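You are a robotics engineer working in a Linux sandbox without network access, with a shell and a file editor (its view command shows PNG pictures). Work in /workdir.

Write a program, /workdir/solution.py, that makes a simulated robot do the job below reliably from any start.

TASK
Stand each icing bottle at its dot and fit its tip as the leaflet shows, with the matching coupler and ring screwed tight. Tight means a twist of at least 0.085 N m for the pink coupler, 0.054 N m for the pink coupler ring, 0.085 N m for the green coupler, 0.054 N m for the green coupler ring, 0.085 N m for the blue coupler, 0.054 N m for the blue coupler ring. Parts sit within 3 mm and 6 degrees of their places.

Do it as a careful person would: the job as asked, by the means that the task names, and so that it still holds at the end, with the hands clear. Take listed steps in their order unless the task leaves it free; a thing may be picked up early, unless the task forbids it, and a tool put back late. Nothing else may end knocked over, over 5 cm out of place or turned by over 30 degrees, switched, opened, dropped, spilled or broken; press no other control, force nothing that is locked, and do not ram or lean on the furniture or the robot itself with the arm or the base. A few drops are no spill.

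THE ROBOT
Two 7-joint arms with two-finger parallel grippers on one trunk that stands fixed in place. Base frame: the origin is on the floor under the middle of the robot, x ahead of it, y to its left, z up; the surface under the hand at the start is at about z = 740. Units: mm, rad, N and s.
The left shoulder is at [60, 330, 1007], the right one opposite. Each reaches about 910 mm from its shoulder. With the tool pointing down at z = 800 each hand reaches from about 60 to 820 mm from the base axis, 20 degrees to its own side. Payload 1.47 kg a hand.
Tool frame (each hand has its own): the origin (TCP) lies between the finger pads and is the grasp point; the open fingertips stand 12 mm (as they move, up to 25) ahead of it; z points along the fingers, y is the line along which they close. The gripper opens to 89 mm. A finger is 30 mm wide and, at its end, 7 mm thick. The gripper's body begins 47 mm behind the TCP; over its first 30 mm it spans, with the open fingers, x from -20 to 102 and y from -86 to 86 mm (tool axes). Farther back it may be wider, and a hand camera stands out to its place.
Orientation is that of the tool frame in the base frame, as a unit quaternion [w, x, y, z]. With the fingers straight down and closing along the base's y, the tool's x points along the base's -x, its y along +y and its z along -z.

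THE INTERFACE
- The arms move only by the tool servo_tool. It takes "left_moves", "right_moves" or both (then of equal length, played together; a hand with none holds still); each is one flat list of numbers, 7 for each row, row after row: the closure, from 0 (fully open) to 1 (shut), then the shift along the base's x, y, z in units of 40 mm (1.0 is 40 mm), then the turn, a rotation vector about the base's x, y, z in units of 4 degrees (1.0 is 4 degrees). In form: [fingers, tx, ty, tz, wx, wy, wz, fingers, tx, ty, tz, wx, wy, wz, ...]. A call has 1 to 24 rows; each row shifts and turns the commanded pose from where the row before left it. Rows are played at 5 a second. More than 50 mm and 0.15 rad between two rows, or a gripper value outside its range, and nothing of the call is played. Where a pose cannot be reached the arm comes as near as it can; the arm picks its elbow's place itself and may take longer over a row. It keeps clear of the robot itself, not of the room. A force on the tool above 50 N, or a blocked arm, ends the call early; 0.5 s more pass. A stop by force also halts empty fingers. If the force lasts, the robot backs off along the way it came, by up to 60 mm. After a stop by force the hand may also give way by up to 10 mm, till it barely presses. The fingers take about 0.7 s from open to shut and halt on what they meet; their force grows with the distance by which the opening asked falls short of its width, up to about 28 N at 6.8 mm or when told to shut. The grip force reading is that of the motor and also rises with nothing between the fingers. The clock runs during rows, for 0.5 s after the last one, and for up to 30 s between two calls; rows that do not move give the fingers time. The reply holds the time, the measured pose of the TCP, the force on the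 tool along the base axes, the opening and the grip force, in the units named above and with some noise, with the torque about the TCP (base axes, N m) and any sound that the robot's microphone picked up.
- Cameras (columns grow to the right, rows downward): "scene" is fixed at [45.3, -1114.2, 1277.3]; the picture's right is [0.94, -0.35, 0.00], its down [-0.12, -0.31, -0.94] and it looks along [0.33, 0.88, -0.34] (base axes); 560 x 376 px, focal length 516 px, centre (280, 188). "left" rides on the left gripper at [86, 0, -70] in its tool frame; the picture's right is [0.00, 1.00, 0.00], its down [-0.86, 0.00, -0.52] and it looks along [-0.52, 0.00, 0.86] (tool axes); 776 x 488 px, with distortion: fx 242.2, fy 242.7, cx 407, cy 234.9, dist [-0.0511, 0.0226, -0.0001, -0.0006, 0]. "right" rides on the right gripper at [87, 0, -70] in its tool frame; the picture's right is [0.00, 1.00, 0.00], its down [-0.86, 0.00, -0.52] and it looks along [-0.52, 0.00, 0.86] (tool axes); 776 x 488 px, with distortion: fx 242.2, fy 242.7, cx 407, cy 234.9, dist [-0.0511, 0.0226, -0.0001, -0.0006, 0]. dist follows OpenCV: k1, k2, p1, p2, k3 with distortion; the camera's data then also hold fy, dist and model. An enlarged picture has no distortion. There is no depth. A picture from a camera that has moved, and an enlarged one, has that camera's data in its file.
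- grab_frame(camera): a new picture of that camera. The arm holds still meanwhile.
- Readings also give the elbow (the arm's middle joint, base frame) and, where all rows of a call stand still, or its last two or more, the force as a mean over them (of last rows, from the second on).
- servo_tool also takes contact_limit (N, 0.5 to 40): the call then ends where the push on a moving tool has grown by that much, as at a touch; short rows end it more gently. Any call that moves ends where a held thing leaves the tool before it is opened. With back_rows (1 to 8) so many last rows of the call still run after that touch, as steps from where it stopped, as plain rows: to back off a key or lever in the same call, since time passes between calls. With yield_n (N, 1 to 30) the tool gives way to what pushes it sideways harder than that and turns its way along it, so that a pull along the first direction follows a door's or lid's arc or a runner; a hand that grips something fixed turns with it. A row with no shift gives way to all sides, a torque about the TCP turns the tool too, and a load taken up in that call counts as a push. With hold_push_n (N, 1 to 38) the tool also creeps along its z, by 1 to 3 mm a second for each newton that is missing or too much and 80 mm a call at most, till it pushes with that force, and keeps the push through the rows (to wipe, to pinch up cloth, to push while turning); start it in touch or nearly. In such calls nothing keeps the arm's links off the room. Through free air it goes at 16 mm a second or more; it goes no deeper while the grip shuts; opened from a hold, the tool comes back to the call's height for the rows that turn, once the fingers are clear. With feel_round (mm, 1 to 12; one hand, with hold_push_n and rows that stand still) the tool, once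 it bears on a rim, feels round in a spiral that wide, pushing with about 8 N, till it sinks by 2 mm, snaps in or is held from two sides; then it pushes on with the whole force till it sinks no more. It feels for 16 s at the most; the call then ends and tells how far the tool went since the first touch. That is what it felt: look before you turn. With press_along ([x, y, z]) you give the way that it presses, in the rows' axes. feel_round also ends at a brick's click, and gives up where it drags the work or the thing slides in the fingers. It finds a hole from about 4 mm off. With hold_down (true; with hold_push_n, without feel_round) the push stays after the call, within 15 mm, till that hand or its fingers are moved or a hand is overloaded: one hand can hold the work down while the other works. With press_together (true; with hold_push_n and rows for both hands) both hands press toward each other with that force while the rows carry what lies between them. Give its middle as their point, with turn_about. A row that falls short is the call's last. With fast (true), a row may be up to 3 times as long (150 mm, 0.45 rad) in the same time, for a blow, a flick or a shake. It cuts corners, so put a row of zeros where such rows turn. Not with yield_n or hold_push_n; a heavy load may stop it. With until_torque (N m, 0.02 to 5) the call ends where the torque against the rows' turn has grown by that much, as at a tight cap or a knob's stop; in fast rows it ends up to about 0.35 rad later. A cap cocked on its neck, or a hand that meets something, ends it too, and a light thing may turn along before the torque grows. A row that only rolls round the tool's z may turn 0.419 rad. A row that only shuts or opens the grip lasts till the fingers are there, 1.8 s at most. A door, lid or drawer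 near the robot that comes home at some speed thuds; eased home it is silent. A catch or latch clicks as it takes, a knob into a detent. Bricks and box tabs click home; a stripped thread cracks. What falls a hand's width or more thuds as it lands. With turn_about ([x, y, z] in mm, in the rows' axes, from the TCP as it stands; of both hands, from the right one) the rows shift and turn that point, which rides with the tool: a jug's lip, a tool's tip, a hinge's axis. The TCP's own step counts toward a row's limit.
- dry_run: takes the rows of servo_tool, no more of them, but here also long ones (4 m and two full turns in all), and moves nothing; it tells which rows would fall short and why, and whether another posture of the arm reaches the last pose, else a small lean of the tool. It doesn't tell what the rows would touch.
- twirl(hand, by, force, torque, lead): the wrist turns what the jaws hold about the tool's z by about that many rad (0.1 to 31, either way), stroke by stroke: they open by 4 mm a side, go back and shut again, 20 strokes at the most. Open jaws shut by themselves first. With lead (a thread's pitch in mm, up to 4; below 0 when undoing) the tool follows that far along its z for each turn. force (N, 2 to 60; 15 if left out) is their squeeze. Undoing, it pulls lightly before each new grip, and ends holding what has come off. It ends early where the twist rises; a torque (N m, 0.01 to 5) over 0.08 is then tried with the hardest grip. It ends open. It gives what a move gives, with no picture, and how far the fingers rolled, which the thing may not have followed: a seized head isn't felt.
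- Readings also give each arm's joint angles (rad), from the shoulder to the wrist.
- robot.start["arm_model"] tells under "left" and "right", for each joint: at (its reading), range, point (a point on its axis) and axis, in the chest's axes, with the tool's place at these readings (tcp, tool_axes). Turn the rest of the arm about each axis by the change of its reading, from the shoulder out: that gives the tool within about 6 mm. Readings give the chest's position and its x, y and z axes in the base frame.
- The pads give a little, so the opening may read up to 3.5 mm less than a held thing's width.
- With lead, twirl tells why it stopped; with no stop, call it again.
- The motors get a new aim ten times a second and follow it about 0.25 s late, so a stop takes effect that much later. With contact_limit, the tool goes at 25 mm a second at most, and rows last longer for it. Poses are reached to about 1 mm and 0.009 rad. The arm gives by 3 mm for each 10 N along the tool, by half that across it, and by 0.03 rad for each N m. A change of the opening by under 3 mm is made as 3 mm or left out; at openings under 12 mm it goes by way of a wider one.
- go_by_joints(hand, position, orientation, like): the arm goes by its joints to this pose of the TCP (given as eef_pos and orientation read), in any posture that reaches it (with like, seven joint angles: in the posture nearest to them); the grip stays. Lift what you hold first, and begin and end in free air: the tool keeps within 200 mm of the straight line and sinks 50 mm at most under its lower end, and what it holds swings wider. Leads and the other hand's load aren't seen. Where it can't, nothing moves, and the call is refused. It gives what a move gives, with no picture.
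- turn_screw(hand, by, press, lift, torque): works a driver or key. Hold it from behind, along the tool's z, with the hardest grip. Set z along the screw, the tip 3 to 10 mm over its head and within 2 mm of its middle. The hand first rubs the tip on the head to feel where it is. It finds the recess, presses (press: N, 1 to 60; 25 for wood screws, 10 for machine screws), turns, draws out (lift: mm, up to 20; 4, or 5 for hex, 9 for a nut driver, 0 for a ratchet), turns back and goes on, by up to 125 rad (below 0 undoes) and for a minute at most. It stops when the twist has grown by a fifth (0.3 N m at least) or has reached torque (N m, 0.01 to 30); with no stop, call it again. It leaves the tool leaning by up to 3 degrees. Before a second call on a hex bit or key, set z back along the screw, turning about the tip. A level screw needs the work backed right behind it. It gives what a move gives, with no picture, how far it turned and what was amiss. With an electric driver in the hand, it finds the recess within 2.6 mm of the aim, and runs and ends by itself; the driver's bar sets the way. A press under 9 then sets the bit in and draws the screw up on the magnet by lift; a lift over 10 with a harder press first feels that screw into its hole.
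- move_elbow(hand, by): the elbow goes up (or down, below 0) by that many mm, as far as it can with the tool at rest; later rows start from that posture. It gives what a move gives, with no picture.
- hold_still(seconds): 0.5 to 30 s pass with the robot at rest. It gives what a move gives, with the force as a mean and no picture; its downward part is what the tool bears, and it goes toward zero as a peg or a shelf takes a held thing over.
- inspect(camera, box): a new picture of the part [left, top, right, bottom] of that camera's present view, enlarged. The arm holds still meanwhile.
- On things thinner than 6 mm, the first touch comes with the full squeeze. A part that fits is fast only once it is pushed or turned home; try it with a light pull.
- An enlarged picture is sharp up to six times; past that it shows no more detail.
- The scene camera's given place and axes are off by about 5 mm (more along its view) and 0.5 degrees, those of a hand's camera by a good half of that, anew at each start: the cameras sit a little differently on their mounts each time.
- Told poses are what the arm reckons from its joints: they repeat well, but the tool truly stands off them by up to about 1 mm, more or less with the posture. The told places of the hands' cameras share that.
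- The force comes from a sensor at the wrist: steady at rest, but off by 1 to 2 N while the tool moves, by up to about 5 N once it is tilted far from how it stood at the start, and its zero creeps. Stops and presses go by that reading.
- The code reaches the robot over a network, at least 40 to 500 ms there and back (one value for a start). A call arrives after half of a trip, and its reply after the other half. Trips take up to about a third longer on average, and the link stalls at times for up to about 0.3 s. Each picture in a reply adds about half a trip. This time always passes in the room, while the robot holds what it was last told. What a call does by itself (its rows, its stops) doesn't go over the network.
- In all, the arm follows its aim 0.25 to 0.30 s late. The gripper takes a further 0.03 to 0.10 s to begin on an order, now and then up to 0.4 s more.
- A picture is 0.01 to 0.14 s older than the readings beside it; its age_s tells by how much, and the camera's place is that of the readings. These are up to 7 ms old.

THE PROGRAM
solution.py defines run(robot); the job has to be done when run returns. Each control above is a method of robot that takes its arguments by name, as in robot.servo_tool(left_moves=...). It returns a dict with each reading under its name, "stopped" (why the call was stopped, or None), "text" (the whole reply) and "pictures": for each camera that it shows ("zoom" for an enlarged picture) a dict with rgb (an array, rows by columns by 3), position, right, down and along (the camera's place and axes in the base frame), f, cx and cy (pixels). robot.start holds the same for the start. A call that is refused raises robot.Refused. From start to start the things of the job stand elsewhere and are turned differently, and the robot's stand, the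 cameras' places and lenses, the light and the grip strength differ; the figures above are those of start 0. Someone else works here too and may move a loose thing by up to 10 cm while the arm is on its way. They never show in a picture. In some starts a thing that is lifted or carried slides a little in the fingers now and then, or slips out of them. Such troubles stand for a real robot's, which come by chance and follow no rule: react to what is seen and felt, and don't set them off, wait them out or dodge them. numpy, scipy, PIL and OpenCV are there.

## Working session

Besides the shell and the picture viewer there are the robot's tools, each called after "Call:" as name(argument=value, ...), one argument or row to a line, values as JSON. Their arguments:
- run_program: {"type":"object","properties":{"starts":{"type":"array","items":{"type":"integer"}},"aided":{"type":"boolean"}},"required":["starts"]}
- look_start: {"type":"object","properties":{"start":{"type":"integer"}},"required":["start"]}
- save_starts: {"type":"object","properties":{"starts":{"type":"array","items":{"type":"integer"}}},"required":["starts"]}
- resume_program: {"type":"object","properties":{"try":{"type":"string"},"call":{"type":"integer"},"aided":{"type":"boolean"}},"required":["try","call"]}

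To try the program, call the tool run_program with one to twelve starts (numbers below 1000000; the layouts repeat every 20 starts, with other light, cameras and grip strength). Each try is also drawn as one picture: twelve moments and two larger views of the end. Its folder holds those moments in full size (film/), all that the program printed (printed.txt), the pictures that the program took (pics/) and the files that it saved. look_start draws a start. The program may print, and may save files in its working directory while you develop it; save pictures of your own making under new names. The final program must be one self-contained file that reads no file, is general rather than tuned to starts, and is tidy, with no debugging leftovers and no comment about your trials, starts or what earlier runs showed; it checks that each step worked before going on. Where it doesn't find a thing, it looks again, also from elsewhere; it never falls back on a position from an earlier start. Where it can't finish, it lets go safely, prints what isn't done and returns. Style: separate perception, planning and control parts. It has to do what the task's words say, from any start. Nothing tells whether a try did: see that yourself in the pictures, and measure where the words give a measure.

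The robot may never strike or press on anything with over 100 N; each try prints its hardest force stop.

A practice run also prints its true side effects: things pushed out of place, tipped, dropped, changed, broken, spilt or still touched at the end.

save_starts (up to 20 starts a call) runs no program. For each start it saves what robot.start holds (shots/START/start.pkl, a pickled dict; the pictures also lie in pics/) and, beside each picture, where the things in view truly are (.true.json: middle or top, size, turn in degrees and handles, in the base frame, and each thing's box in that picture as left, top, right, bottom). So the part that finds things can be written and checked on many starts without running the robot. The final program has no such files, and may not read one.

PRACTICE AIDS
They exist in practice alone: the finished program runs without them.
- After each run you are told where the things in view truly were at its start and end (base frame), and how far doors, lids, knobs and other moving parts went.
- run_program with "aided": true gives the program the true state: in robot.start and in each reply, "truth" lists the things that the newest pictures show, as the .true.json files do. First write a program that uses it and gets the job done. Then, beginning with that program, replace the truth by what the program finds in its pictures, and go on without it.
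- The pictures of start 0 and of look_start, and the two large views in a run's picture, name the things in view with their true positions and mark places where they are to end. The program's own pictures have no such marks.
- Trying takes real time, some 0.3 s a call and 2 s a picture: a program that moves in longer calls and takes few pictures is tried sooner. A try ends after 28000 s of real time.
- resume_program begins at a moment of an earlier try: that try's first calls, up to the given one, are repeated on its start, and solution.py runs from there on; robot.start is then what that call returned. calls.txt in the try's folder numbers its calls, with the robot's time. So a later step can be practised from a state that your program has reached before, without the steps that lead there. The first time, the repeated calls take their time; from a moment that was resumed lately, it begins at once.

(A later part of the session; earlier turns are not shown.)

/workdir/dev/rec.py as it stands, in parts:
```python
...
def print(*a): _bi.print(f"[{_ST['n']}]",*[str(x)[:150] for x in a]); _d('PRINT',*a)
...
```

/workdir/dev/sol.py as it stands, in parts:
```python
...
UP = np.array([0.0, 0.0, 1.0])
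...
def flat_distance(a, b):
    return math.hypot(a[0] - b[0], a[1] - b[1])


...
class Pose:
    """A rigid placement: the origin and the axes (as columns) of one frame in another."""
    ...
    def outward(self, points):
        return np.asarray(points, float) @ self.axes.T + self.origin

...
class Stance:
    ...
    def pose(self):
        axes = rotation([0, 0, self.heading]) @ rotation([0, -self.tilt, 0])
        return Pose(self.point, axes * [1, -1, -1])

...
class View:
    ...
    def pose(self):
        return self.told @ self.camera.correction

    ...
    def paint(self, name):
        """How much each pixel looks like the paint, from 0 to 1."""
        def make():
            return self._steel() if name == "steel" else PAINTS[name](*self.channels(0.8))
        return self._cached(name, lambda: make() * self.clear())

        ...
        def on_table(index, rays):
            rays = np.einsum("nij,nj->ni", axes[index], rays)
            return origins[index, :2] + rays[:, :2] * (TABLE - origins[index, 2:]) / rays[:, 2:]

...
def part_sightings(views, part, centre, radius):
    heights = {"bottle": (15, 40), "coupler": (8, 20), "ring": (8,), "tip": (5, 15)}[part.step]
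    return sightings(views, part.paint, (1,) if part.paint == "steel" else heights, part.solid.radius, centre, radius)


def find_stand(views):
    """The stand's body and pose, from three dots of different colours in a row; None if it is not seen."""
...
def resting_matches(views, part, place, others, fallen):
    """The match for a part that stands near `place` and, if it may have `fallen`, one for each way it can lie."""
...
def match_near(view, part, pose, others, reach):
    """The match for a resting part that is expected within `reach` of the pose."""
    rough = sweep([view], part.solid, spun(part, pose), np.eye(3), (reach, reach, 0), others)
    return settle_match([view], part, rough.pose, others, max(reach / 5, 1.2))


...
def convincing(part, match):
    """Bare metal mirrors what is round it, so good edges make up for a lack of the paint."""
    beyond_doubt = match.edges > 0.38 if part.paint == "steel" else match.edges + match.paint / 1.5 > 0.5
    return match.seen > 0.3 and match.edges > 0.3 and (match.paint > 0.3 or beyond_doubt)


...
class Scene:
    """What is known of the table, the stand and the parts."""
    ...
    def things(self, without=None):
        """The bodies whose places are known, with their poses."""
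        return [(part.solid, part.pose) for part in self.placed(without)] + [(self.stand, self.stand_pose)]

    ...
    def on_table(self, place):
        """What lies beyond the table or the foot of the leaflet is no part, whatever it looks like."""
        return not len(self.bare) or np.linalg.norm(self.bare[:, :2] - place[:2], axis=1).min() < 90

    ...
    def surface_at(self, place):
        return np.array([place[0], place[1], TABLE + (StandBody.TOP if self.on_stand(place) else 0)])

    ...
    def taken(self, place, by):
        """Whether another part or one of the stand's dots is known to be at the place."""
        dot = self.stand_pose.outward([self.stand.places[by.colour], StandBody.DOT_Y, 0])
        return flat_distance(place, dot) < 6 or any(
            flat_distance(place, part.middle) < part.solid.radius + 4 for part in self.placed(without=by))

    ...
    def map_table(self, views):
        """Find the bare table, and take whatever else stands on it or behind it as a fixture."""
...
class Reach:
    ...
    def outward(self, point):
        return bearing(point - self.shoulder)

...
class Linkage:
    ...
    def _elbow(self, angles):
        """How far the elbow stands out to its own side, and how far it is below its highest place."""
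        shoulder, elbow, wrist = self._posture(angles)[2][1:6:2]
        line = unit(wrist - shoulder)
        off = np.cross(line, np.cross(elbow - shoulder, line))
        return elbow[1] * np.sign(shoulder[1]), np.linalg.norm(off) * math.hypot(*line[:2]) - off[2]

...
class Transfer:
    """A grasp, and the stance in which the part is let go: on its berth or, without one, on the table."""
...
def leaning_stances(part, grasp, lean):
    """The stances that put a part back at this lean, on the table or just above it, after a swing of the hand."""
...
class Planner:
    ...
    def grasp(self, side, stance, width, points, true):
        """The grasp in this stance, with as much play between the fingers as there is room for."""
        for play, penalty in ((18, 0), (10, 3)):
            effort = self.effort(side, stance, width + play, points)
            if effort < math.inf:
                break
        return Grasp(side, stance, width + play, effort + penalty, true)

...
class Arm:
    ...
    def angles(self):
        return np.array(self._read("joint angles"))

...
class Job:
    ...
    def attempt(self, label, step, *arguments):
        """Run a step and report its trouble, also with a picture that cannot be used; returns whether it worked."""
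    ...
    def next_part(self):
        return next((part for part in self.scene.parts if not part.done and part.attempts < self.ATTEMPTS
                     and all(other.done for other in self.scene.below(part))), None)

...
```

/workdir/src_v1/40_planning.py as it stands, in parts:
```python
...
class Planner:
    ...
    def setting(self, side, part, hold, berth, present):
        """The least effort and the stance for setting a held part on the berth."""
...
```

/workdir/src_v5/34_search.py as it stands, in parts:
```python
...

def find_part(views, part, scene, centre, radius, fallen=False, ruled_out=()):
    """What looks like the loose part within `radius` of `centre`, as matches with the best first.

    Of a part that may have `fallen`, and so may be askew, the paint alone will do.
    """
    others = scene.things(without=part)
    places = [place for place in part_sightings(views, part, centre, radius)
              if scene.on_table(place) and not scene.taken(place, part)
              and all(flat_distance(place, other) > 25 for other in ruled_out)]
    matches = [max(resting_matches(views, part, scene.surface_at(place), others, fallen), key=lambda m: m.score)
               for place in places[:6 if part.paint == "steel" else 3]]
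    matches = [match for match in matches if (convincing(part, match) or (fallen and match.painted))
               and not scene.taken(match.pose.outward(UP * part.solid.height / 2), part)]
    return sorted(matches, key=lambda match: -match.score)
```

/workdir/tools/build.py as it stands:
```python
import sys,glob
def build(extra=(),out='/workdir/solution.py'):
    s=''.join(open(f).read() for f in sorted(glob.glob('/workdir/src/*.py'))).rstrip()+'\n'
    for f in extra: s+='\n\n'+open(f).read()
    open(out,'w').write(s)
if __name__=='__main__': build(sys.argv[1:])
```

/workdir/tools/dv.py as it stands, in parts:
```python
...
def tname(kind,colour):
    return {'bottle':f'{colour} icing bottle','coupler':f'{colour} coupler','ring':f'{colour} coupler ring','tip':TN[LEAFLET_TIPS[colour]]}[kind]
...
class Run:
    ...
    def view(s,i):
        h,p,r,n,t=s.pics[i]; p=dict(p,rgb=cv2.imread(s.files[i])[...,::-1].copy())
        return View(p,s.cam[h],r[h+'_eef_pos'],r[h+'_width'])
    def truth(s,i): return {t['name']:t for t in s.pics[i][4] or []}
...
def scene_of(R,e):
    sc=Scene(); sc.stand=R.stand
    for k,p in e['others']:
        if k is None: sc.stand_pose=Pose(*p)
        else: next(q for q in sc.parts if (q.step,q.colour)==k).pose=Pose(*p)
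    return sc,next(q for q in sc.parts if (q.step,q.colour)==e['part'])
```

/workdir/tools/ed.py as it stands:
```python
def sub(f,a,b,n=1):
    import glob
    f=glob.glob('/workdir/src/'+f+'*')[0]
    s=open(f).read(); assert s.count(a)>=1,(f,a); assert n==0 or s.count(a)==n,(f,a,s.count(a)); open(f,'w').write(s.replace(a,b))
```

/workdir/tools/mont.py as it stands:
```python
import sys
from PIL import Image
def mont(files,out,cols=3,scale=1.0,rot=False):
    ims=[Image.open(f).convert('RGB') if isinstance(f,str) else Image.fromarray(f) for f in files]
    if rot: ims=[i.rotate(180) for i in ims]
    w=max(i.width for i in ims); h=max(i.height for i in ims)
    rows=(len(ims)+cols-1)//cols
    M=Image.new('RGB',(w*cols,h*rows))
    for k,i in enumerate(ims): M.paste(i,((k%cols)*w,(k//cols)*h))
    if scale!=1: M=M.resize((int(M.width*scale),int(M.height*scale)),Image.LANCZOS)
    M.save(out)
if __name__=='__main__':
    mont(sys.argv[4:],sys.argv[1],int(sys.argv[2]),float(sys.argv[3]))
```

View /workdir/view/a.png

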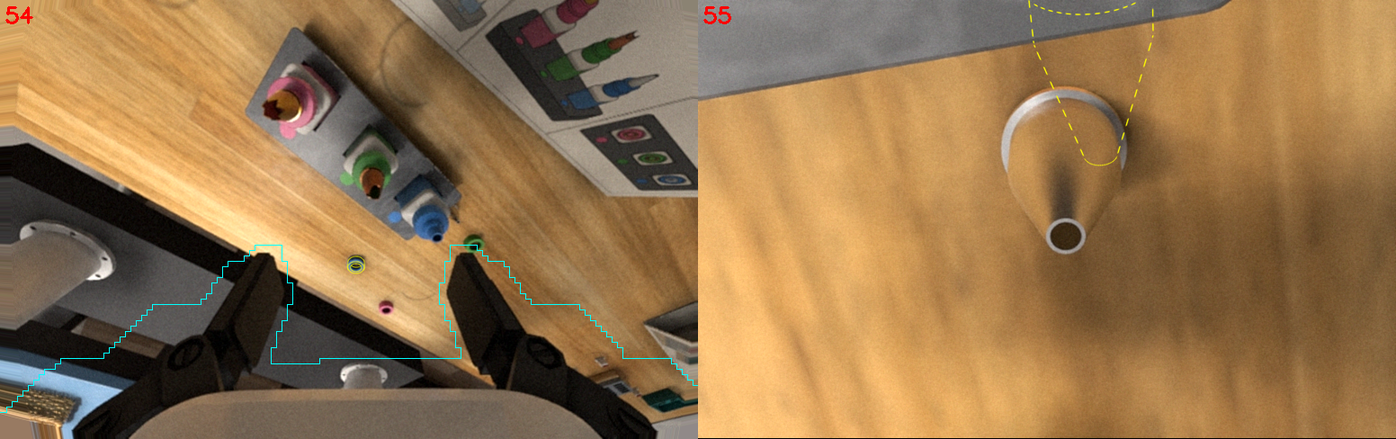

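```bash
cd /workdir; cp -r src src_v6; python - <<'E'
import sys; sys.path.insert(0,'/workdir/tools')
from ed import sub
# elbow: keep away from gimbal lock
sub('40','''    def strain(self, angles, stances, room):
        """Above zero if the elbow sags, or stands out by more than `room`, as the hand goes through the stances."""
        postures = itertools.accumulate((stance.pose for stance in stances), self._moved, initial=angles)
        return max(max(out - room, (sag - self.SAG) / 8) for out, sag in map(self._elbow, postures))
''','''    def _strain_in(self, angles, room):
        out, sag = self._elbow(angles)
        freedom = math.hypot(angles[1], math.cos(angles[2]) / 2)
        return max(out - room, (sag - self.SAG) / 8, 100 * (self.LOCK - freedom))

    def strain(self, angles, stances, room):
        """Above zero if, on the way through the stances, the elbow sags, locks or stands out by more than `room`."""
        postures = itertools.accumulate((stance.pose for stance in stances), self._moved, initial=angles)
        return max(self._strain_in(posture, room) for posture in postures)
''')
sub('40','''swings it out by itself
''','''swings it out by itself
    LOCK = 0.2   # with the shoulder nearer to gimbal lock, the elbow may swerve to either side
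''')
sub('40','''            for setting in leaning_stances(part, grasp.stance, lean):
                effort = self.effort(grasp.side, setting, part.kind.width + 12, points)
                yield Transfer(grasp, setting, grasp.cost + effort + 5 * penalty)
''','''            for setting in leaning_stances(part, grasp.stance, lean):
                if part.balks_in(setting) < 2:
                    effort = self.effort(grasp.side, setting, part.kind.width + 12, points)
                    yield Transfer(grasp, setting, grasp.cost + effort + 5 * penalty)
''')
sub('40','4 * sum(map(setting.resembles, part.balks))','4 * part.balks_in(setting)')
sub('40','''                        effort = self.effort(side, setting, grasp.opening, points)
''','''                        effort = self.effort(side, setting, grasp.opening, points) + 4 * part.balks_in(setting)
''')
sub('20','''the stances in which it did not get onto its place''','''the stances in which setting it down has been tried''')
sub('20','''    def resting(self, place, yaw, lean=0.0):''','''    def balks_in(self, stance):
        return sum(map(stance.resembles, self.balks))

    def resting(self, place, yaw, lean=0.0):''')
sub('60','''            if not plan.berth:
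                self.set_down''','''            if not plan.berth:
                part.balks.append(plan.setting)
                self.set_down''')
sub('50','''        for first in range(0, len(stances), 24):
''','''        slack = 8 + 0.4 * options.get("contact_limit", 0)   # the arm gives as it pushes
        for first in range(0, len(stances), 24):
''')
sub('50','self.stance.point) > 8:','self.stance.point) > slack:')
sub('34','''    Of a part that may have `fallen`, and so may be askew, the paint alone will do.
    """
    others = scene.things(without=part)
    places = [place for place in part_sightings(views, part, centre, radius)
              if scene.on_table(place) and not scene.taken(place, part)
              and all(flat_distance(place, other) > 25 for other in ruled_out)]
    matches = [max(resting_matches(views, part, scene.surface_at(place), others, fallen), key=lambda m: m.score)
               for place in places[:6 if part.paint == "steel" else 3]]
    matches = [match for match in matches if (convincing(part, match) or (fallen and match.painted))
               and not scene.taken(match.pose.outward(UP * part.solid.height / 2), part)]
    return sorted(matches, key=lambda match: -match.score)
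''','''    Of a part that may have `fallen`, and so may be askew, the paint alone will do at a place not yet ruled out.
    """
    others, sure, unsure = scene.things(without=part), [], []
    places = [place for place in part_sightings(views, part, centre, radius)
              if scene.on_table(place) and not scene.taken(place, part)]
    for rank, place in enumerate(places[:12]):
        if sure and rank >= (6 if part.paint == "steel" else 3):
            break
        match = max(resting_matches(views, part, scene.surface_at(place), others, fallen), key=lambda m: m.score)
        if scene.taken(match.pose.outward(UP * part.solid.height / 2), part):
            continue
        if convincing(part, match):
            sure.append(match)
        elif fallen and match.painted and all(flat_distance(place, other) > 25 for other in ruled_out):
            unsure.append(match)
    return [match for matches in (sure, unsure) for match in sorted(matches, key=lambda match: -match.score)]
''')
sub('60','''        scene.stand, scene.stand_pose = found
        for part''','''        scene.stand, scene.stand_pose = found
        scene.map_table(views)   # to rule out what is beyond it; once more when the parts on it are known
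        for part''')
sub('60','''            return
        while self.next_part():''','''            return
        for part in self.scene.parts:   # a part that has not been found could be knocked over
            if part.lost:
                self.attempt(part.name, self.search, part)
        while self.next_part():''')
E
cat > dev/t69.py <<'E'
import sys; sys.path.insert(0,'/workdir/tools')
from dv import *
R=Run('runs/039_start615'); e=next(e for e in R.episodes if e['pic']==55)
sc,part=scene_of(R,e); part.pose=Pose(*e['pose']); v=R.view(55)
print(part.middle,e['truth']['centre'])
for p in part_sightings([v],part,part.middle,45):
    m=next(resting_matches([v],part,sc.surface_at(p),sc.things(without=part),True)); m2=match_near(v,part,m.pose,sc.things(without=part),3)
    print(p,sc.surface_at(p),m.pose.origin,m.edges,m2.edges,m2.paint)
cv2.imwrite('view/a.png',np.hstack([v.rgb[...,::-1],np.dstack([(v.paint('steel')*255).astype('u1')]*3)]))
E
python dev/t69.py
```

```text
[ 530.59 -106.33  747.24] [535.0, -88.0, 757.0]
[541.59 -68.33] [541.59 -68.33 740.  ] [530.63 -79.07 740.  ] 0.07830108769309646 0.09078507364802768 0.1951722211609254
[ 532.59 -101.33] [ 532.59 -101.33  740.  ] [534.4  -88.53 740.  ] 0.6357882959516156 0.6328596036372404 0.9999999999979841
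```

```bash
cd /workdir; python - <<'E'
import sys; sys.path.insert(0,'/workdir/tools')
from ed import sub
sub('34','part_sightings([view], part, part.middle, 45)[:1]]','part_sightings([view], part, part.middle, 45)[:3]]')
E
cat > dev/t70.py <<'E'
import sys; sys.path.insert(0,'/workdir/tools')
from dv import *
cv2.setNumThreads(1)
files=sorted(glob.glob('runs/0[23]*/log.pkl')); k=int(sys.argv[1])
seen=set()
for f in files[::-1][k::2]:
    d=f[:-8]
    try: R=Run(d); views=[R.view(i) for i in range(12)]
    except Exception as ex: print(d,'skip',repr(ex)[:50]); continue
    T={}
    for i in range(12): T.update(R.truth(i))
    if not T or any(R.pics[i][1]['f']>250 for i in range(12)): print(d,'no truth'); continue
    sc=Scene(); sc.stand,sc.stand_pose=find_stand(views); sc.map_table(views); out=[]; far=0
    for part in sc.parts:
        c=np.array(T[tname(part.step,part.colour)]['centre'],float)
        far=max(far,np.linalg.norm(sc.bare[:,:2]-c[:2],axis=1).min())
        places=[p for p in part_sightings(views,part,sc.stand_pose.origin,560) if sc.on_table(p) and not sc.taken(p,part)]
        rank=next((i for i,p in enumerate(places) if flat_distance(p,c)<20),None); good=None
        for i,p in enumerate(places[:12]):
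            m=max(resting_matches(views,part,sc.surface_at(p),sc.things(without=part),False),key=lambda m:m.score)
            if convincing(part,m) and not sc.taken(m.pose.origin,part):
                if flat_distance(m.pose.origin,c)<8: good=good or m
                else: out.append(f'FALSE {part.name} r{i}/{rank} {m.pose.origin[:2].round()} e{m.edges:.2f} p{m.paint:.2f}')
        if good is None: out.append(f'MISS {part.name} {rank}')
        else:
            part.pose=good.pose
            if rank is None or rank>1 or good.edges<0.38: out.append(f'{part.name} r{rank} e{good.edges:.2f}')
    print(d,f'far {far:.0f}',out,flush=True)
E
python tools/build.py >/dev/null; (OMP_NUM_THREADS=1 timeout 560 python dev/t70.py 0 > dev/t70a.txt 2>&1 &) ; sleep 3; OMP_NUM_THREADS=1 timeout 555 python dev/t70.py 1 > dev/t70b.txt 2>&1; cat dev/t70a.txt dev/t70b.txt | cut -c1-260
```

```text
runs/039_start628 far 6 ['FALSE blue coupler r1/0 [ 314. -308.] e0.35 p0.41']
runs/039_start622 far 6 ['FALSE pink coupler r1/0 [ 516. -264.] e0.32 p0.52', 'FALSE steel tip r4/1 [ 781. -429.] e0.40 p0.12']
runs/039_start618 far 7 ['FALSE pink coupler r1/0 [ 561. -265.] e0.34 p0.57', 'FALSE green coupler r1/0 [ 513. -358.] e0.34 p0.50', 'FALSE blue coupler r1/0 [ 416. -187.] e0.37 p0.47', 'FALSE steel tip r4/0 [ 505. -357.] e0.40 p0.02']
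runs/039_start616 far 58 ['FALSE pink coupler r1/0 [ 527. -225.] e0.30 p0.54', 'steel tip r2 e0.45']
runs/039_start614 far 6 ['FALSE green coupler r1/0 [ 379. -488.] e0.30 p0.49', 'FALSE blue coupler r1/0 [ 495. -266.] e0.32 p0.46']
runs/039_start612 far 37 ['FALSE pink coupler r1/0 [ 442. -248.] e0.33 p0.50', 'FALSE blue coupler r1/0 [ 506. -155.] e0.32 p0.46']
runs/038_start602 far 6 ['FALSE pink coupler r1/0 [ 520. -267.] e0.32 p0.54']
runs/037_start587 far 10 ['FALSE pink coupler r1/0 [ 486. -267.] e0.31 p0.51', 'FALSE blue coupler r1/0 [ 422. -284.] e0.33 p0.43', 'FALSE steel tip r6/0 [ 533. -355.] e0.39 p0.04']
runs/036_start602 far 6 ['FALSE pink coupler r1/0 [ 520. -267.] e0.33 p0.54']
runs/034_start581 far 5 ['FALSE pink coupler r1/0 [ 448. -420.] e0.31 p0.55', 'FALSE blue coupler r1/0 [ 316. -250.] e0.32 p0.46', 'steel tip r0 e0.37']
runs/034_start576 far 58 ['FALSE pink coupler r1/0 [ 528. -224.] e0.32 p0.55', 'FALSE green coupler r2/0 [ 615. -266.] e0.31 p0.51', 'FALSE blue coupler r1/0 [560. -88.] e0.33 p0.45']
runs/034_start572 far 6 ['FALSE pink coupler r1/0 [ 442. -249.] e0.34 p0.49', 'FALSE green coupler r1/0 [ 571. -342.] e0.30 p0.49', 'FALSE blue coupler r1/0 [ 507. -155.] e0.32 p0.45', 'FALSE steel tip r8/0 [ 569. -347.] e0.43 p0.02']
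runs/034_start562 far 6 ['FALSE pink coupler r1/0 [ 520. -267.] e0.31 p0.51', 'FALSE steel tip r3/0 [ 780. -429.] e0.41 p0.14']
runs/033_start576 far 58 ['FALSE pink coupler r1/0 [ 528. -224.] e0.33 p0.54', 'FALSE green coupler r2/0 [ 615. -266.] e0.31 p0.50', 'FALSE blue coupler r1/0 [561. -90.] e0.33 p0.44']
runs/033_start572 far 6 ['FALSE pink coupler r1/0 [ 442. -249.] e0.34 p0.49', 'FALSE blue coupler r1/0 [ 507. -155.] e0.32 p0.45', 'FALSE steel tip r7/0 [ 568. -347.] e0.43 p0.02']
runs/033_start564 far 6 ['FALSE pink coupler r1/0 [ 453. -188.] e0.31 p0.49', 'FALSE green coupler r1/0 [ 451. -286.] e0.33 p0.47', 'FALSE blue coupler r1/0 [ 508. -143.] e0.32 p0.48', 'FALSE steel tip r1/0 [ 453. -294.] e0.43 p0.08']
runs/033_start562 far 6 ['FALSE pink coupler r1/0 [ 520. -267.] e0.31 p0.51', 'FALSE steel tip r2/0 [ 779. -429.] e0.42 p0.11']
runs/032_start561 far 5 ['FALSE pink coupler r1/0 [ 447. -419.] e0.31 p0.55', 'FALSE blue coupler r1/0 [ 316. -250.] e0.31 p0.43']
runs/032_start559 far 6 ['FALSE pink coupler r1/0 [ 488. -176.] e0.32 p0.42', 'FALSE green coupler r2/1 [ 619. -252.] e0.31 p0.51']
runs/032_start557 far 6 ['FALSE pink coupler r1/0 [ 387. -264.] e0.34 p0.42', 'FALSE green coupler r1/0 [ 422. -412.] e0.30 p0.47']
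runs/032_start555 far 7 ['FALSE green coupler r1/0 [ 524. -170.] e0.32 p0.49']
runs/032_start553 far 33 ['FALSE green coupler r1/0 [ 470. -201.] e0.33 p0.51', 'FALSE blue coupler r1/0 [ 415. -131.] e0.31 p0.45', 'FALSE steel tip r2/0 [ 464. -208.] e0.39 p0.08']
runs/032_start551 far 6 ['FALSE green coupler r1/0 [ 349. -408.] e0.31 p0.46']
runs/031_start549 far 6 ['green bottle r2 e0.60', 'FALSE pink coupler r1/0 [ 346. -375.] e0.34 p0.49', 'FALSE blue coupler r1/0 [ 382. -317.] e0.32 p0.44']
runs/031_start547 far 10 ['FALSE pink coupler r1/0 [ 488. -269.] e0.31 p0.51', 'FALSE blue coupler r1/0 [ 422. -284.] e0.32 p0.44']
runs/031_start545 far 56 ['FALSE blue coupler r1/0 [ 488. -241.] e0.32 p0.49']
runs/031_start543 far 6 ['FALSE green coupler r1/0 [ 497. -412.] e0.30 p0.46', 'FALSE blue coupler r1/0 [ 455. -174.] e0.32 p0.43']
runs/031_start540 far 6 ['FALSE pink coupler r1/0 [ 506. -148.] e0.33 p0.52', 'FALSE green coupler r1/0 [ 485. -364.] e0.32 p0.48', 'FALSE blue coupler r1/0 [ 396. -125.] e0.32 p0.44', 'FALSE steel tip r2/0 [ 483. -360.] e0.40 p0.07']
runs/031_start538 far 7 ['FALSE pink coupler r1/0 [ 561. -266.] e0.32 p0.54', 'FALSE green coupler r1/0 [ 512. -358.] e0.32 p0.49', 'FALSE blue coupler r1/0 [ 416. -188.] e0.36 p0.43', 'FALSE steel tip r7/0 [ 511. -356.] e0.40 p0.00']
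runs/030_start537 far 6 ['FALSE pink coupler r1/0 [ 383. -258.] e0.31 p0.49']
runs/030_start535 far 7 ['FALSE green coupler r1/0 [ 524. -169.] e0.34 p0.49', 'steel tip r2 e0.42']
runs/030_start533 far 33 ['FALSE pink coupler r1/0 [ 380. -235.] e0.31 p0.50', 'FALSE green coupler r1/0 [ 470. -200.] e0.33 p0.49', 'FALSE blue coupler r1/0 [ 417. -126.] e0.33 p0.44', 'FALSE steel tip r7/0 [ 464. -207.] e0.40 p0.06', 'FALSE pink ring r3/1 [7
runs/026_start531 far 6 ['FALSE green coupler r1/0 [ 349. -407.] e0.30 p0.43']
runs/026_start529 far 6 ['green bottle r2 e0.59', 'FALSE pink coupler r1/0 [ 345. -376.] e0.34 p0.48', 'FALSE blue coupler r1/0 [ 382. -317.] e0.33 p0.44']
runs/026_start527 far 10 ['FALSE pink coupler r1/0 [ 486. -267.] e0.33 p0.52', 'FALSE green coupler r1/0 [ 540. -353.] e0.32 p0.50', 'FALSE blue coupler r1/0 [ 424. -276.] e0.36 p0.45', 'FALSE steel tip r7/0 [ 533. -355.] e0.43 p0.02']
runs/039_start623 far 6 ['FALSE green coupler r1/0 [ 498. -414.] e0.31 p0.48', 'FALSE blue coupler r1/0 [ 455. -169.] e0.34 p0.44', 'steel tip r0 e0.38']
runs/039_start619 far 43 ['FALSE pink coupler r1/0 [ 488. -176.] e0.35 p0.48', 'FALSE green coupler r2/0 [ 619. -251.] e0.30 p0.52']
runs/039_start617 far 6 ['blue bottle r2 e0.64', 'FALSE pink coupler r1/0 [ 387. -263.] e0.33 p0.46']
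runs/039_start615 far 7 ['FALSE green coupler r1/0 [ 522. -170.] e0.36 p0.47']
runs/039_start613 far 34 ['FALSE pink coupler r1/0 [ 384. -233.] e0.30 p0.51', 'FALSE green coupler r1/0 [ 470. -200.] e0.32 p0.51', 'FALSE blue coupler r1/0 [ 415. -132.] e0.32 p0.46', 'FALSE steel tip r1/0 [ 465. -208.] e0.40 p0.06', 'FALSE pink ring r3/1 [7
runs/039_start602 far 6 ['FALSE pink coupler r1/0 [ 520. -267.] e0.33 p0.54']
runs/038_start574 far 6 ['FALSE pink coupler r1/0 [ 532. -394.] e0.30 p0.56', 'FALSE green coupler r1/0 [ 377. -487.] e0.30 p0.49', 'FALSE blue coupler r1/0 [ 495. -266.] e0.34 p0.46']
runs/037_start574 far 6 ['FALSE green coupler r1/0 [ 377. -487.] e0.30 p0.49', 'FALSE blue coupler r1/0 [ 497. -269.] e0.33 p0.46']
runs/034_start587 far 10 ['FALSE pink coupler r1/0 [ 486. -267.] e0.31 p0.51', 'FALSE blue coupler r1/0 [ 424. -275.] e0.34 p0.42', 'FALSE steel tip r8/0 [ 533. -354.] e0.39 p0.02']
runs/034_start580 far 6 ['FALSE pink coupler r1/0 [ 506. -148.] e0.31 p0.53', 'FALSE green coupler r1/0 [ 483. -362.] e0.31 p0.50']
runs/034_start574 far 6 ['FALSE green coupler r1/0 [ 378. -488.] e0.31 p0.50', 'FALSE blue coupler r1/0 [ 497. -269.] e0.33 p0.46']
runs/034_start563 far 6 ['FALSE pink coupler r1/0 [ 364. -381.] e0.31 p0.47', 'FALSE green coupler r1/0 [ 494. -411.] e0.31 p0.49', 'FALSE blue coupler r1/0 [ 456. -173.] e0.33 p0.45']
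runs/033_start579 far 6 ['FALSE pink coupler r1/0 [ 488. -177.] e0.33 p0.51', 'FALSE green coupler r2/0 [ 621. -252.] e0.30 p0.53']
runs/033_start574 far 6 ['FALSE pink coupler r1/0 [ 532. -394.] e0.30 p0.56', 'FALSE green coupler r1/0 [ 378. -487.] e0.31 p0.49', 'FALSE blue coupler r1/0 [ 495. -266.] e0.33 p0.46']
runs/033_start565 far 57 ['FALSE blue coupler r1/0 [ 488. -241.] e0.32 p0.48']
runs/033_start563 far 6 ['FALSE pink coupler r1/0 [ 364. -381.] e0.31 p0.46', 'FALSE green coupler r1/0 [ 494. -411.] e0.32 p0.48', 'FALSE blue coupler r1/0 [ 457. -171.] e0.34 p0.45', 'FALSE steel tip r11/0 [ 507. -103.] e0.48 p0.00']
runs/032_start562 far 6 ['FALSE pink coupler r1/0 [ 516. -264.] e0.32 p0.50', 'FALSE steel tip r3/1 [ 779. -429.] e0.42 p0.09']
runs/032_start560 far 6 ['FALSE pink coupler r1/0 [ 506. -149.] e0.34 p0.51', 'FALSE green coupler r1/0 [ 484. -363.] e0.33 p0.50', 'FALSE blue coupler r1/0 [ 396. -124.] e0.34 p0.45', 'FALSE steel tip r2/1 [ 477. -362.] e0.40 p0.06']
runs/032_start558 far 7 ['FALSE green coupler r1/0 [ 512. -358.] e0.32 p0.49', 'FALSE blue coupler r1/0 [ 417. -180.] e0.35 p0.42', 'FALSE steel tip r8/0 [ 504. -357.] e0.40 p0.02']
runs/032_start556 far 58 ['FALSE pink coupler r1/0 [ 528. -225.] e0.32 p0.53']
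runs/032_start554 far 6 ['FALSE green coupler r1/0 [ 378. -488.] e0.30 p0.51', 'FALSE blue coupler r1/0 [ 490. -267.] e0.36 p0.42']
runs/032_start552 far 10 ['FALSE pink coupler r1/0 [ 442. -247.] e0.33 p0.50', 'FALSE blue coupler r1/0 [ 506. -155.] e0.32 p0.46', 'FALSE steel tip r9/0 [ 569. -347.] e0.40 p0.02']
runs/031_start550 far 6 ['FALSE green coupler r1/0 [ 338. -416.] e0.30 p0.41', 'steel tip r2 e0.41']
runs/031_start548 far 6 ['FALSE blue coupler r1/0 [ 312. -310.] e0.34 p0.42']
runs/031_start546 far 5 ['FALSE pink coupler r1/0 [ 430. -376.] e0.30 p0.48', 'FALSE blue coupler r1/0 [ 443. -227.] e0.33 p0.44']
runs/031_start544 far 6 ['FALSE pink coupler r1/0 [ 453. -187.] e0.31 p0.49', 'FALSE green coupler r1/0 [ 451. -285.] e0.33 p0.45', 'FALSE blue coupler r1/0 [ 507. -143.] e0.33 p0.47', 'FALSE steel tip r1/0 [ 453. -294.] e0.41 p0.09']
runs/031_start541 far 5 ['FALSE pink coupler r1/0 [ 448. -421.] e0.32 p0.54', 'FALSE blue coupler r1/0 [ 316. -250.] e0.32 p0.45']
runs/031_start539 far 6 ['FALSE pink coupler r1/0 [ 488. -176.] e0.32 p0.44']
runs/030_start542 far 6 ['FALSE pink coupler r1/0 [ 520. -267.] e0.31 p0.51', 'FALSE steel tip r3/0 [ 779. -428.] e0.40 p0.13']
runs/030_start536 far 58 ['FALSE pink coupler r1/0 [ 528. -226.] e0.34 p0.55', 'FALSE green coupler r1/0 [ 615. -268.] e0.31 p0.51', 'FALSE blue coupler r1/0 [560. -91.] e0.34 p0.43', 'steel tip r2 e0.44']
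runs/030_start534 far 6 ['FALSE blue coupler r1/0 [ 492. -266.] e0.33 p0.43']
runs/026_start532 far 18 ['FALSE pink coupler r1/0 [ 441. -248.] e0.33 p0.48', 'FALSE blue coupler r1/0 [ 506. -154.] e0.32 p0.46']
runs/026_start530 far 6 ['FALSE pink coupler r1/0 [ 306. -249.] e0.31 p0.41', 'FALSE green coupler r1/0 [ 337. -417.] e0.31 p0.44']
```

```bash
cd /workdir; cat > dev/t71.py <<'E'
import sys; sys.path.insert(0,'/workdir/tools')
from dv import *
cv2.setNumThreads(1)
files=sorted(glob.glob('runs/0[23]*/detail.txt')); k=int(sys.argv[1]); cases=[]
for f in files:
    L=open(f).read().split('\n'); last=None
    for l in L:
        m=re.match(r'\[(\d+) ',l)
        if not m: continue
        if 'check_stand' in l or 'advance' in l: last=int(m[1])
        if '] search steel' in l: cases.append((f[:-11],last,int(m[1])))
print(len(cases))
for d,a,b in cases[k::2]:
    R=Run(d); views=[R.view(i) for i in range(12)]
    es=[e for e in R.episodes if a<e['call']<=b and e['part']==('tip','blue') and e['truth']]
    if not es: continue
    sc,part=scene_of(R,es[0]); sc0=Scene(); sc0.stand,sc0.stand_pose=find_stand(views); sc0.map_table(views); sc.bare=sc0.bare
    c=np.array(es[-1]['truth']['centre'],float); others=sc.things(without=part); res=[]
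    for i,(h,p,r,n,t) in R.pics.items():
        if a<n<=b and p['f']<250 and len(res)<4:
            v=R.view(i); pl=[q for q in part_sightings([v],part,c,300) if sc.on_table(q) and not sc.taken(q,part)][:12]
            ms=[max(resting_matches([v],part,sc.surface_at(q),others,True),key=lambda m:m.score) for q in pl]
            res.append(' '.join(('*' if flat_distance(m.pose.outward(UP*17),c)<22 else '')+('S' if convincing(part,m) else 'u' if m.painted else '.')+(f'{m.edges*100:.0f}/{m.paint*100:.0f}' if convincing(part,m) or m.painted else '') for m in ms))
    print(d,a,b,c,es[-1]['truth']['tilt']); print('\n'.join('    '+r for r in res),flush=True)
E
(OMP_NUM_THREADS=1 timeout 500 python dev/t71.py 0 > dev/t70a.txt 2>&1 &) ; sleep 3; OMP_NUM_THREADS=1 timeout 500 python dev/t71.py 1 > dev/t70b.txt 2>&1; sleep 20; cat dev/t70a.txt dev/t70b.txt | cut -c1-200
```

```text
37
runs/021_start436 739 747 [ 619. -174.  747.] 106
    *S44/93 . . S53/0 . . . . S42/4 S47/2 . .
    *S46/96 . . . . . .
runs/021_start436 1089 1102 [ 619. -174.  747.] 106
    *S47/94 . . . . .
    *S49/100 . . . . . . . . . . .
    *S50/21 . . . . . .
    *S49/96 S44/80 . . . . S39/0 S43/0 . . . .
runs/021_start436 1137 1144 [ 619. -174.  747.] 106
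    *S40/100 . S47/0 . . . . . . . . S49/0
runs/021_start439 1121 1140 [ 702. -128.  747.] 106
    . . . . .
    *u25/89 . . . . . . . . . . .
    . . . S33/57 .
    *S52/78 . . . . . . . . . . .
runs/021_start439 1166 1170 [ 702. -128.  747.] 106
    *S41/80 . . S33/36 . . . S39/0
runs/023_start440 316 320 [614. -89. 757.] 0
    *S45/93 . . . . . . . . . S40/11 .
runs/023_start446 433 437 [ 624. -325.  747.] 106
    *S50/57 . . . . S48/16 . S39/4 S54/0 .
runs/023_start451 318 322 [ 363. -302.  747.] 106
    *S37/90 . . . . . . S45/3 . .
runs/026_start521 1014 1087 [ 289. -244.  749.] 114
    . . S61/59 . . . . . . . . .
    . . . .
    . . . . . . . . . . . .
    . . . . . . . . .
runs/033_start563 748 752 [ 492. -285.  757.] 0
    . *S47/94 S39/0 . . *S39/59 . S43/1 S46/2 .
runs/033_start565 431 435 [ 440. -601.  747.] 106
    *S46/78 u18/70 . . . S39/4 S53/0
runs/033_start574 768 772 [ 590. -197.  757.] 0
    *S40/86 . *u23/65 S47/16 S40/2 . . . S39/5 .
runs/033_start579 449 459 [ 751. -156.  747.] 106
    *. *. . S41/0 . . .
    *S41/100 . . . . . . S49/1 . . S52/0 .
runs/033_start579 498 502 [471. -81. 747.] 105
    *S46/55 . . . . . . . . . . .
runs/034_start572 438 442 [ 653. -327.  747.] 106
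    *S50/99 S50/0 S38/0
runs/034_start574 531 535 [ 590. -195.  757.] 0
    *S45/86 . *. . S51/0 S47/11 S39/3
runs/034_start580 416 495 [432.  -7. 783.] 106
    . . . . .
    . . . . . . . . . . . .
    . . . . . . . . *.
    . . . . . . .
runs/034_start580 592 666 [432.  -7. 783.] 106
    .
    
    . S40/15
    . . . . *S60/0 . . .
37
runs/021_start436 831 912 [ 619. -174.  747.] 106
    
    *S40/79 . S65/0 . S41/5 . . . . . . .
    *u22/66 . . . . . S40/0 .
    *S40/97 . . . . . . . . . . .
runs/021_start436 1113 1119 [ 619. -174.  747.] 106
    *S43/98 . . S51/0 . . . . S51/1 S47/7 S45/0 S58/0
runs/021_start439 1074 1102 [ 702. -128.  747.] 106
    . . S60/7 . . . . . . . . S47/0
    *S47/98 . . . . . . . . S44/0 . .
    . . .
    . .
runs/021_start439 1151 1155 [ 702. -128.  747.] 106
    *S40/77 . . S33/41 . . . .
runs/021_start439 1181 1185 [ 702. -128.  747.] 106
    *S41/76 . . S32/38 . . . S38/0 .
runs/023_start443 351 355 [ 480. -332.  757.] 0
    *S48/96 . . . S44/4
runs/023_start446 455 459 [399.  10. 747.] 105
    *S55/94 . u13/68 . . . . . . . . S47/11
runs/023_start451 336 340 [ 509. -187.  747.] 106
    *S39/79 . u21/99 u22/82 u20/71 u19/72 S47/0 . . . . .
runs/026_start531 314 318 [ 569. -205.  757.] 0
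    *S44/91 . *u17/83 . . . . . . . . .
runs/033_start565 406 410 [ 589. -151.  747.] 106
    . *S53/41 . . . . . . . . S49/53 .
runs/033_start572 591 595 [ 627. -305.  757.] 0
    *S46/96 S50/2 S53/6 S40/0
runs/033_start576 764 768 [649. -92. 757.] 0
    S42/97 *S46/97 . . . . . . . . .
runs/033_start579 476 481 [440. 105. 747.] 106
    *S37/89 . . . . . . . . . . .
runs/034_start563 551 555 [ 488. -289.  757.] 0
    . *S46/89 . S40/0 . *S41/43 . . S42/0
runs/034_start572 458 462 [411. -49. 747.] 106
    *S46/29 . . . . S52/0
runs/034_start576 604 613 [636. -42. 793.] 0
    . . *. . . . . . S43/0 . .
    . . . . . . . . .
    . *S42/57 . S43/0 . . . . .
runs/034_start580 510 584 [432.  -7. 783.] 106
    . . . . . .
    
    . S42/6 .
    . . . . . .
runs/034_start587 498 502 [ 625. -211.  757.] 0
    *S44/95 . . . . . . . S45/1 S47/5 .
```

```bash
cd /workdir; python - <<'E'
import re
s=open('src/34_search.py').read()
i=s.index('def find_part(')
s=s[:i]+'''def find_part(views, part, scene, centre, radius, fallen=False, doubted=()):
    """What looks like the loose part within `radius` of `centre`, as matches with the best first.

    Of a part that may have `fallen`, and so may be askew, the paint alone will do. At a place
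    that is `doubted` after a close look, both the shape and the paint have to speak for it.
    """
    others, matches = scene.things(without=part), []
    places = [place for place in part_sightings(views, part, centre, radius)
              if scene.on_table(place) and not scene.taken(place, part)]
    for rank, place in enumerate(places[:12]):
        if matches and rank >= (6 if part.paint == "steel" else 3) + len(doubted):
            break
        match = max(resting_matches(views, part, scene.surface_at(place), others, fallen), key=lambda m: m.score)
        signs = convincing(part, match), fallen and match.painted
        likely = all(signs) if any(flat_distance(place, other) < 25 for other in doubted) else any(signs)
        if likely and not scene.taken(match.pose.outward(UP * part.solid.height / 2), part):
            matches.append(match)
    return sorted(matches, key=lambda match: -match.score)
'''
open('src/34_search.py','w').write(s)
E
awk 'length>120' src/*.py; python tools/build.py dev/rec.py; cat dev/lean.py
```

```text
import sys,glob,pickle,re,numpy as np
for d in sorted(sum((glob.glob(a) for a in sys.argv[1:]),[])):
    try: L=pickle.load(open(d+'/log.pkl','rb'))
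    except Exception: continue
    m=re.search(r'wall (\d+)',open(d+'/detail.txt').read()); wall=int(m.group(1)) if m else 0
    n=0; ev=[]; worst=(-999,0); tucks=0
    for name,k,e in L['log']:
        if isinstance(e,str): continue
        n+=1; tucks+=name in('go_by_joints','move_elbow')
        ev+=[(n,l[:60]) for l in e['text'].split('\n') if 'leant' in l or 'touch' in l and 'hand' in l]
        if 'left_elbow' in e and n>1: worst=max(worst,(round(e['left_elbow'][1]-wall),n))
    print(d[-12:],'wall',wall,'elbow-wall',worst,'tucks',tucks,ev[:3])
```

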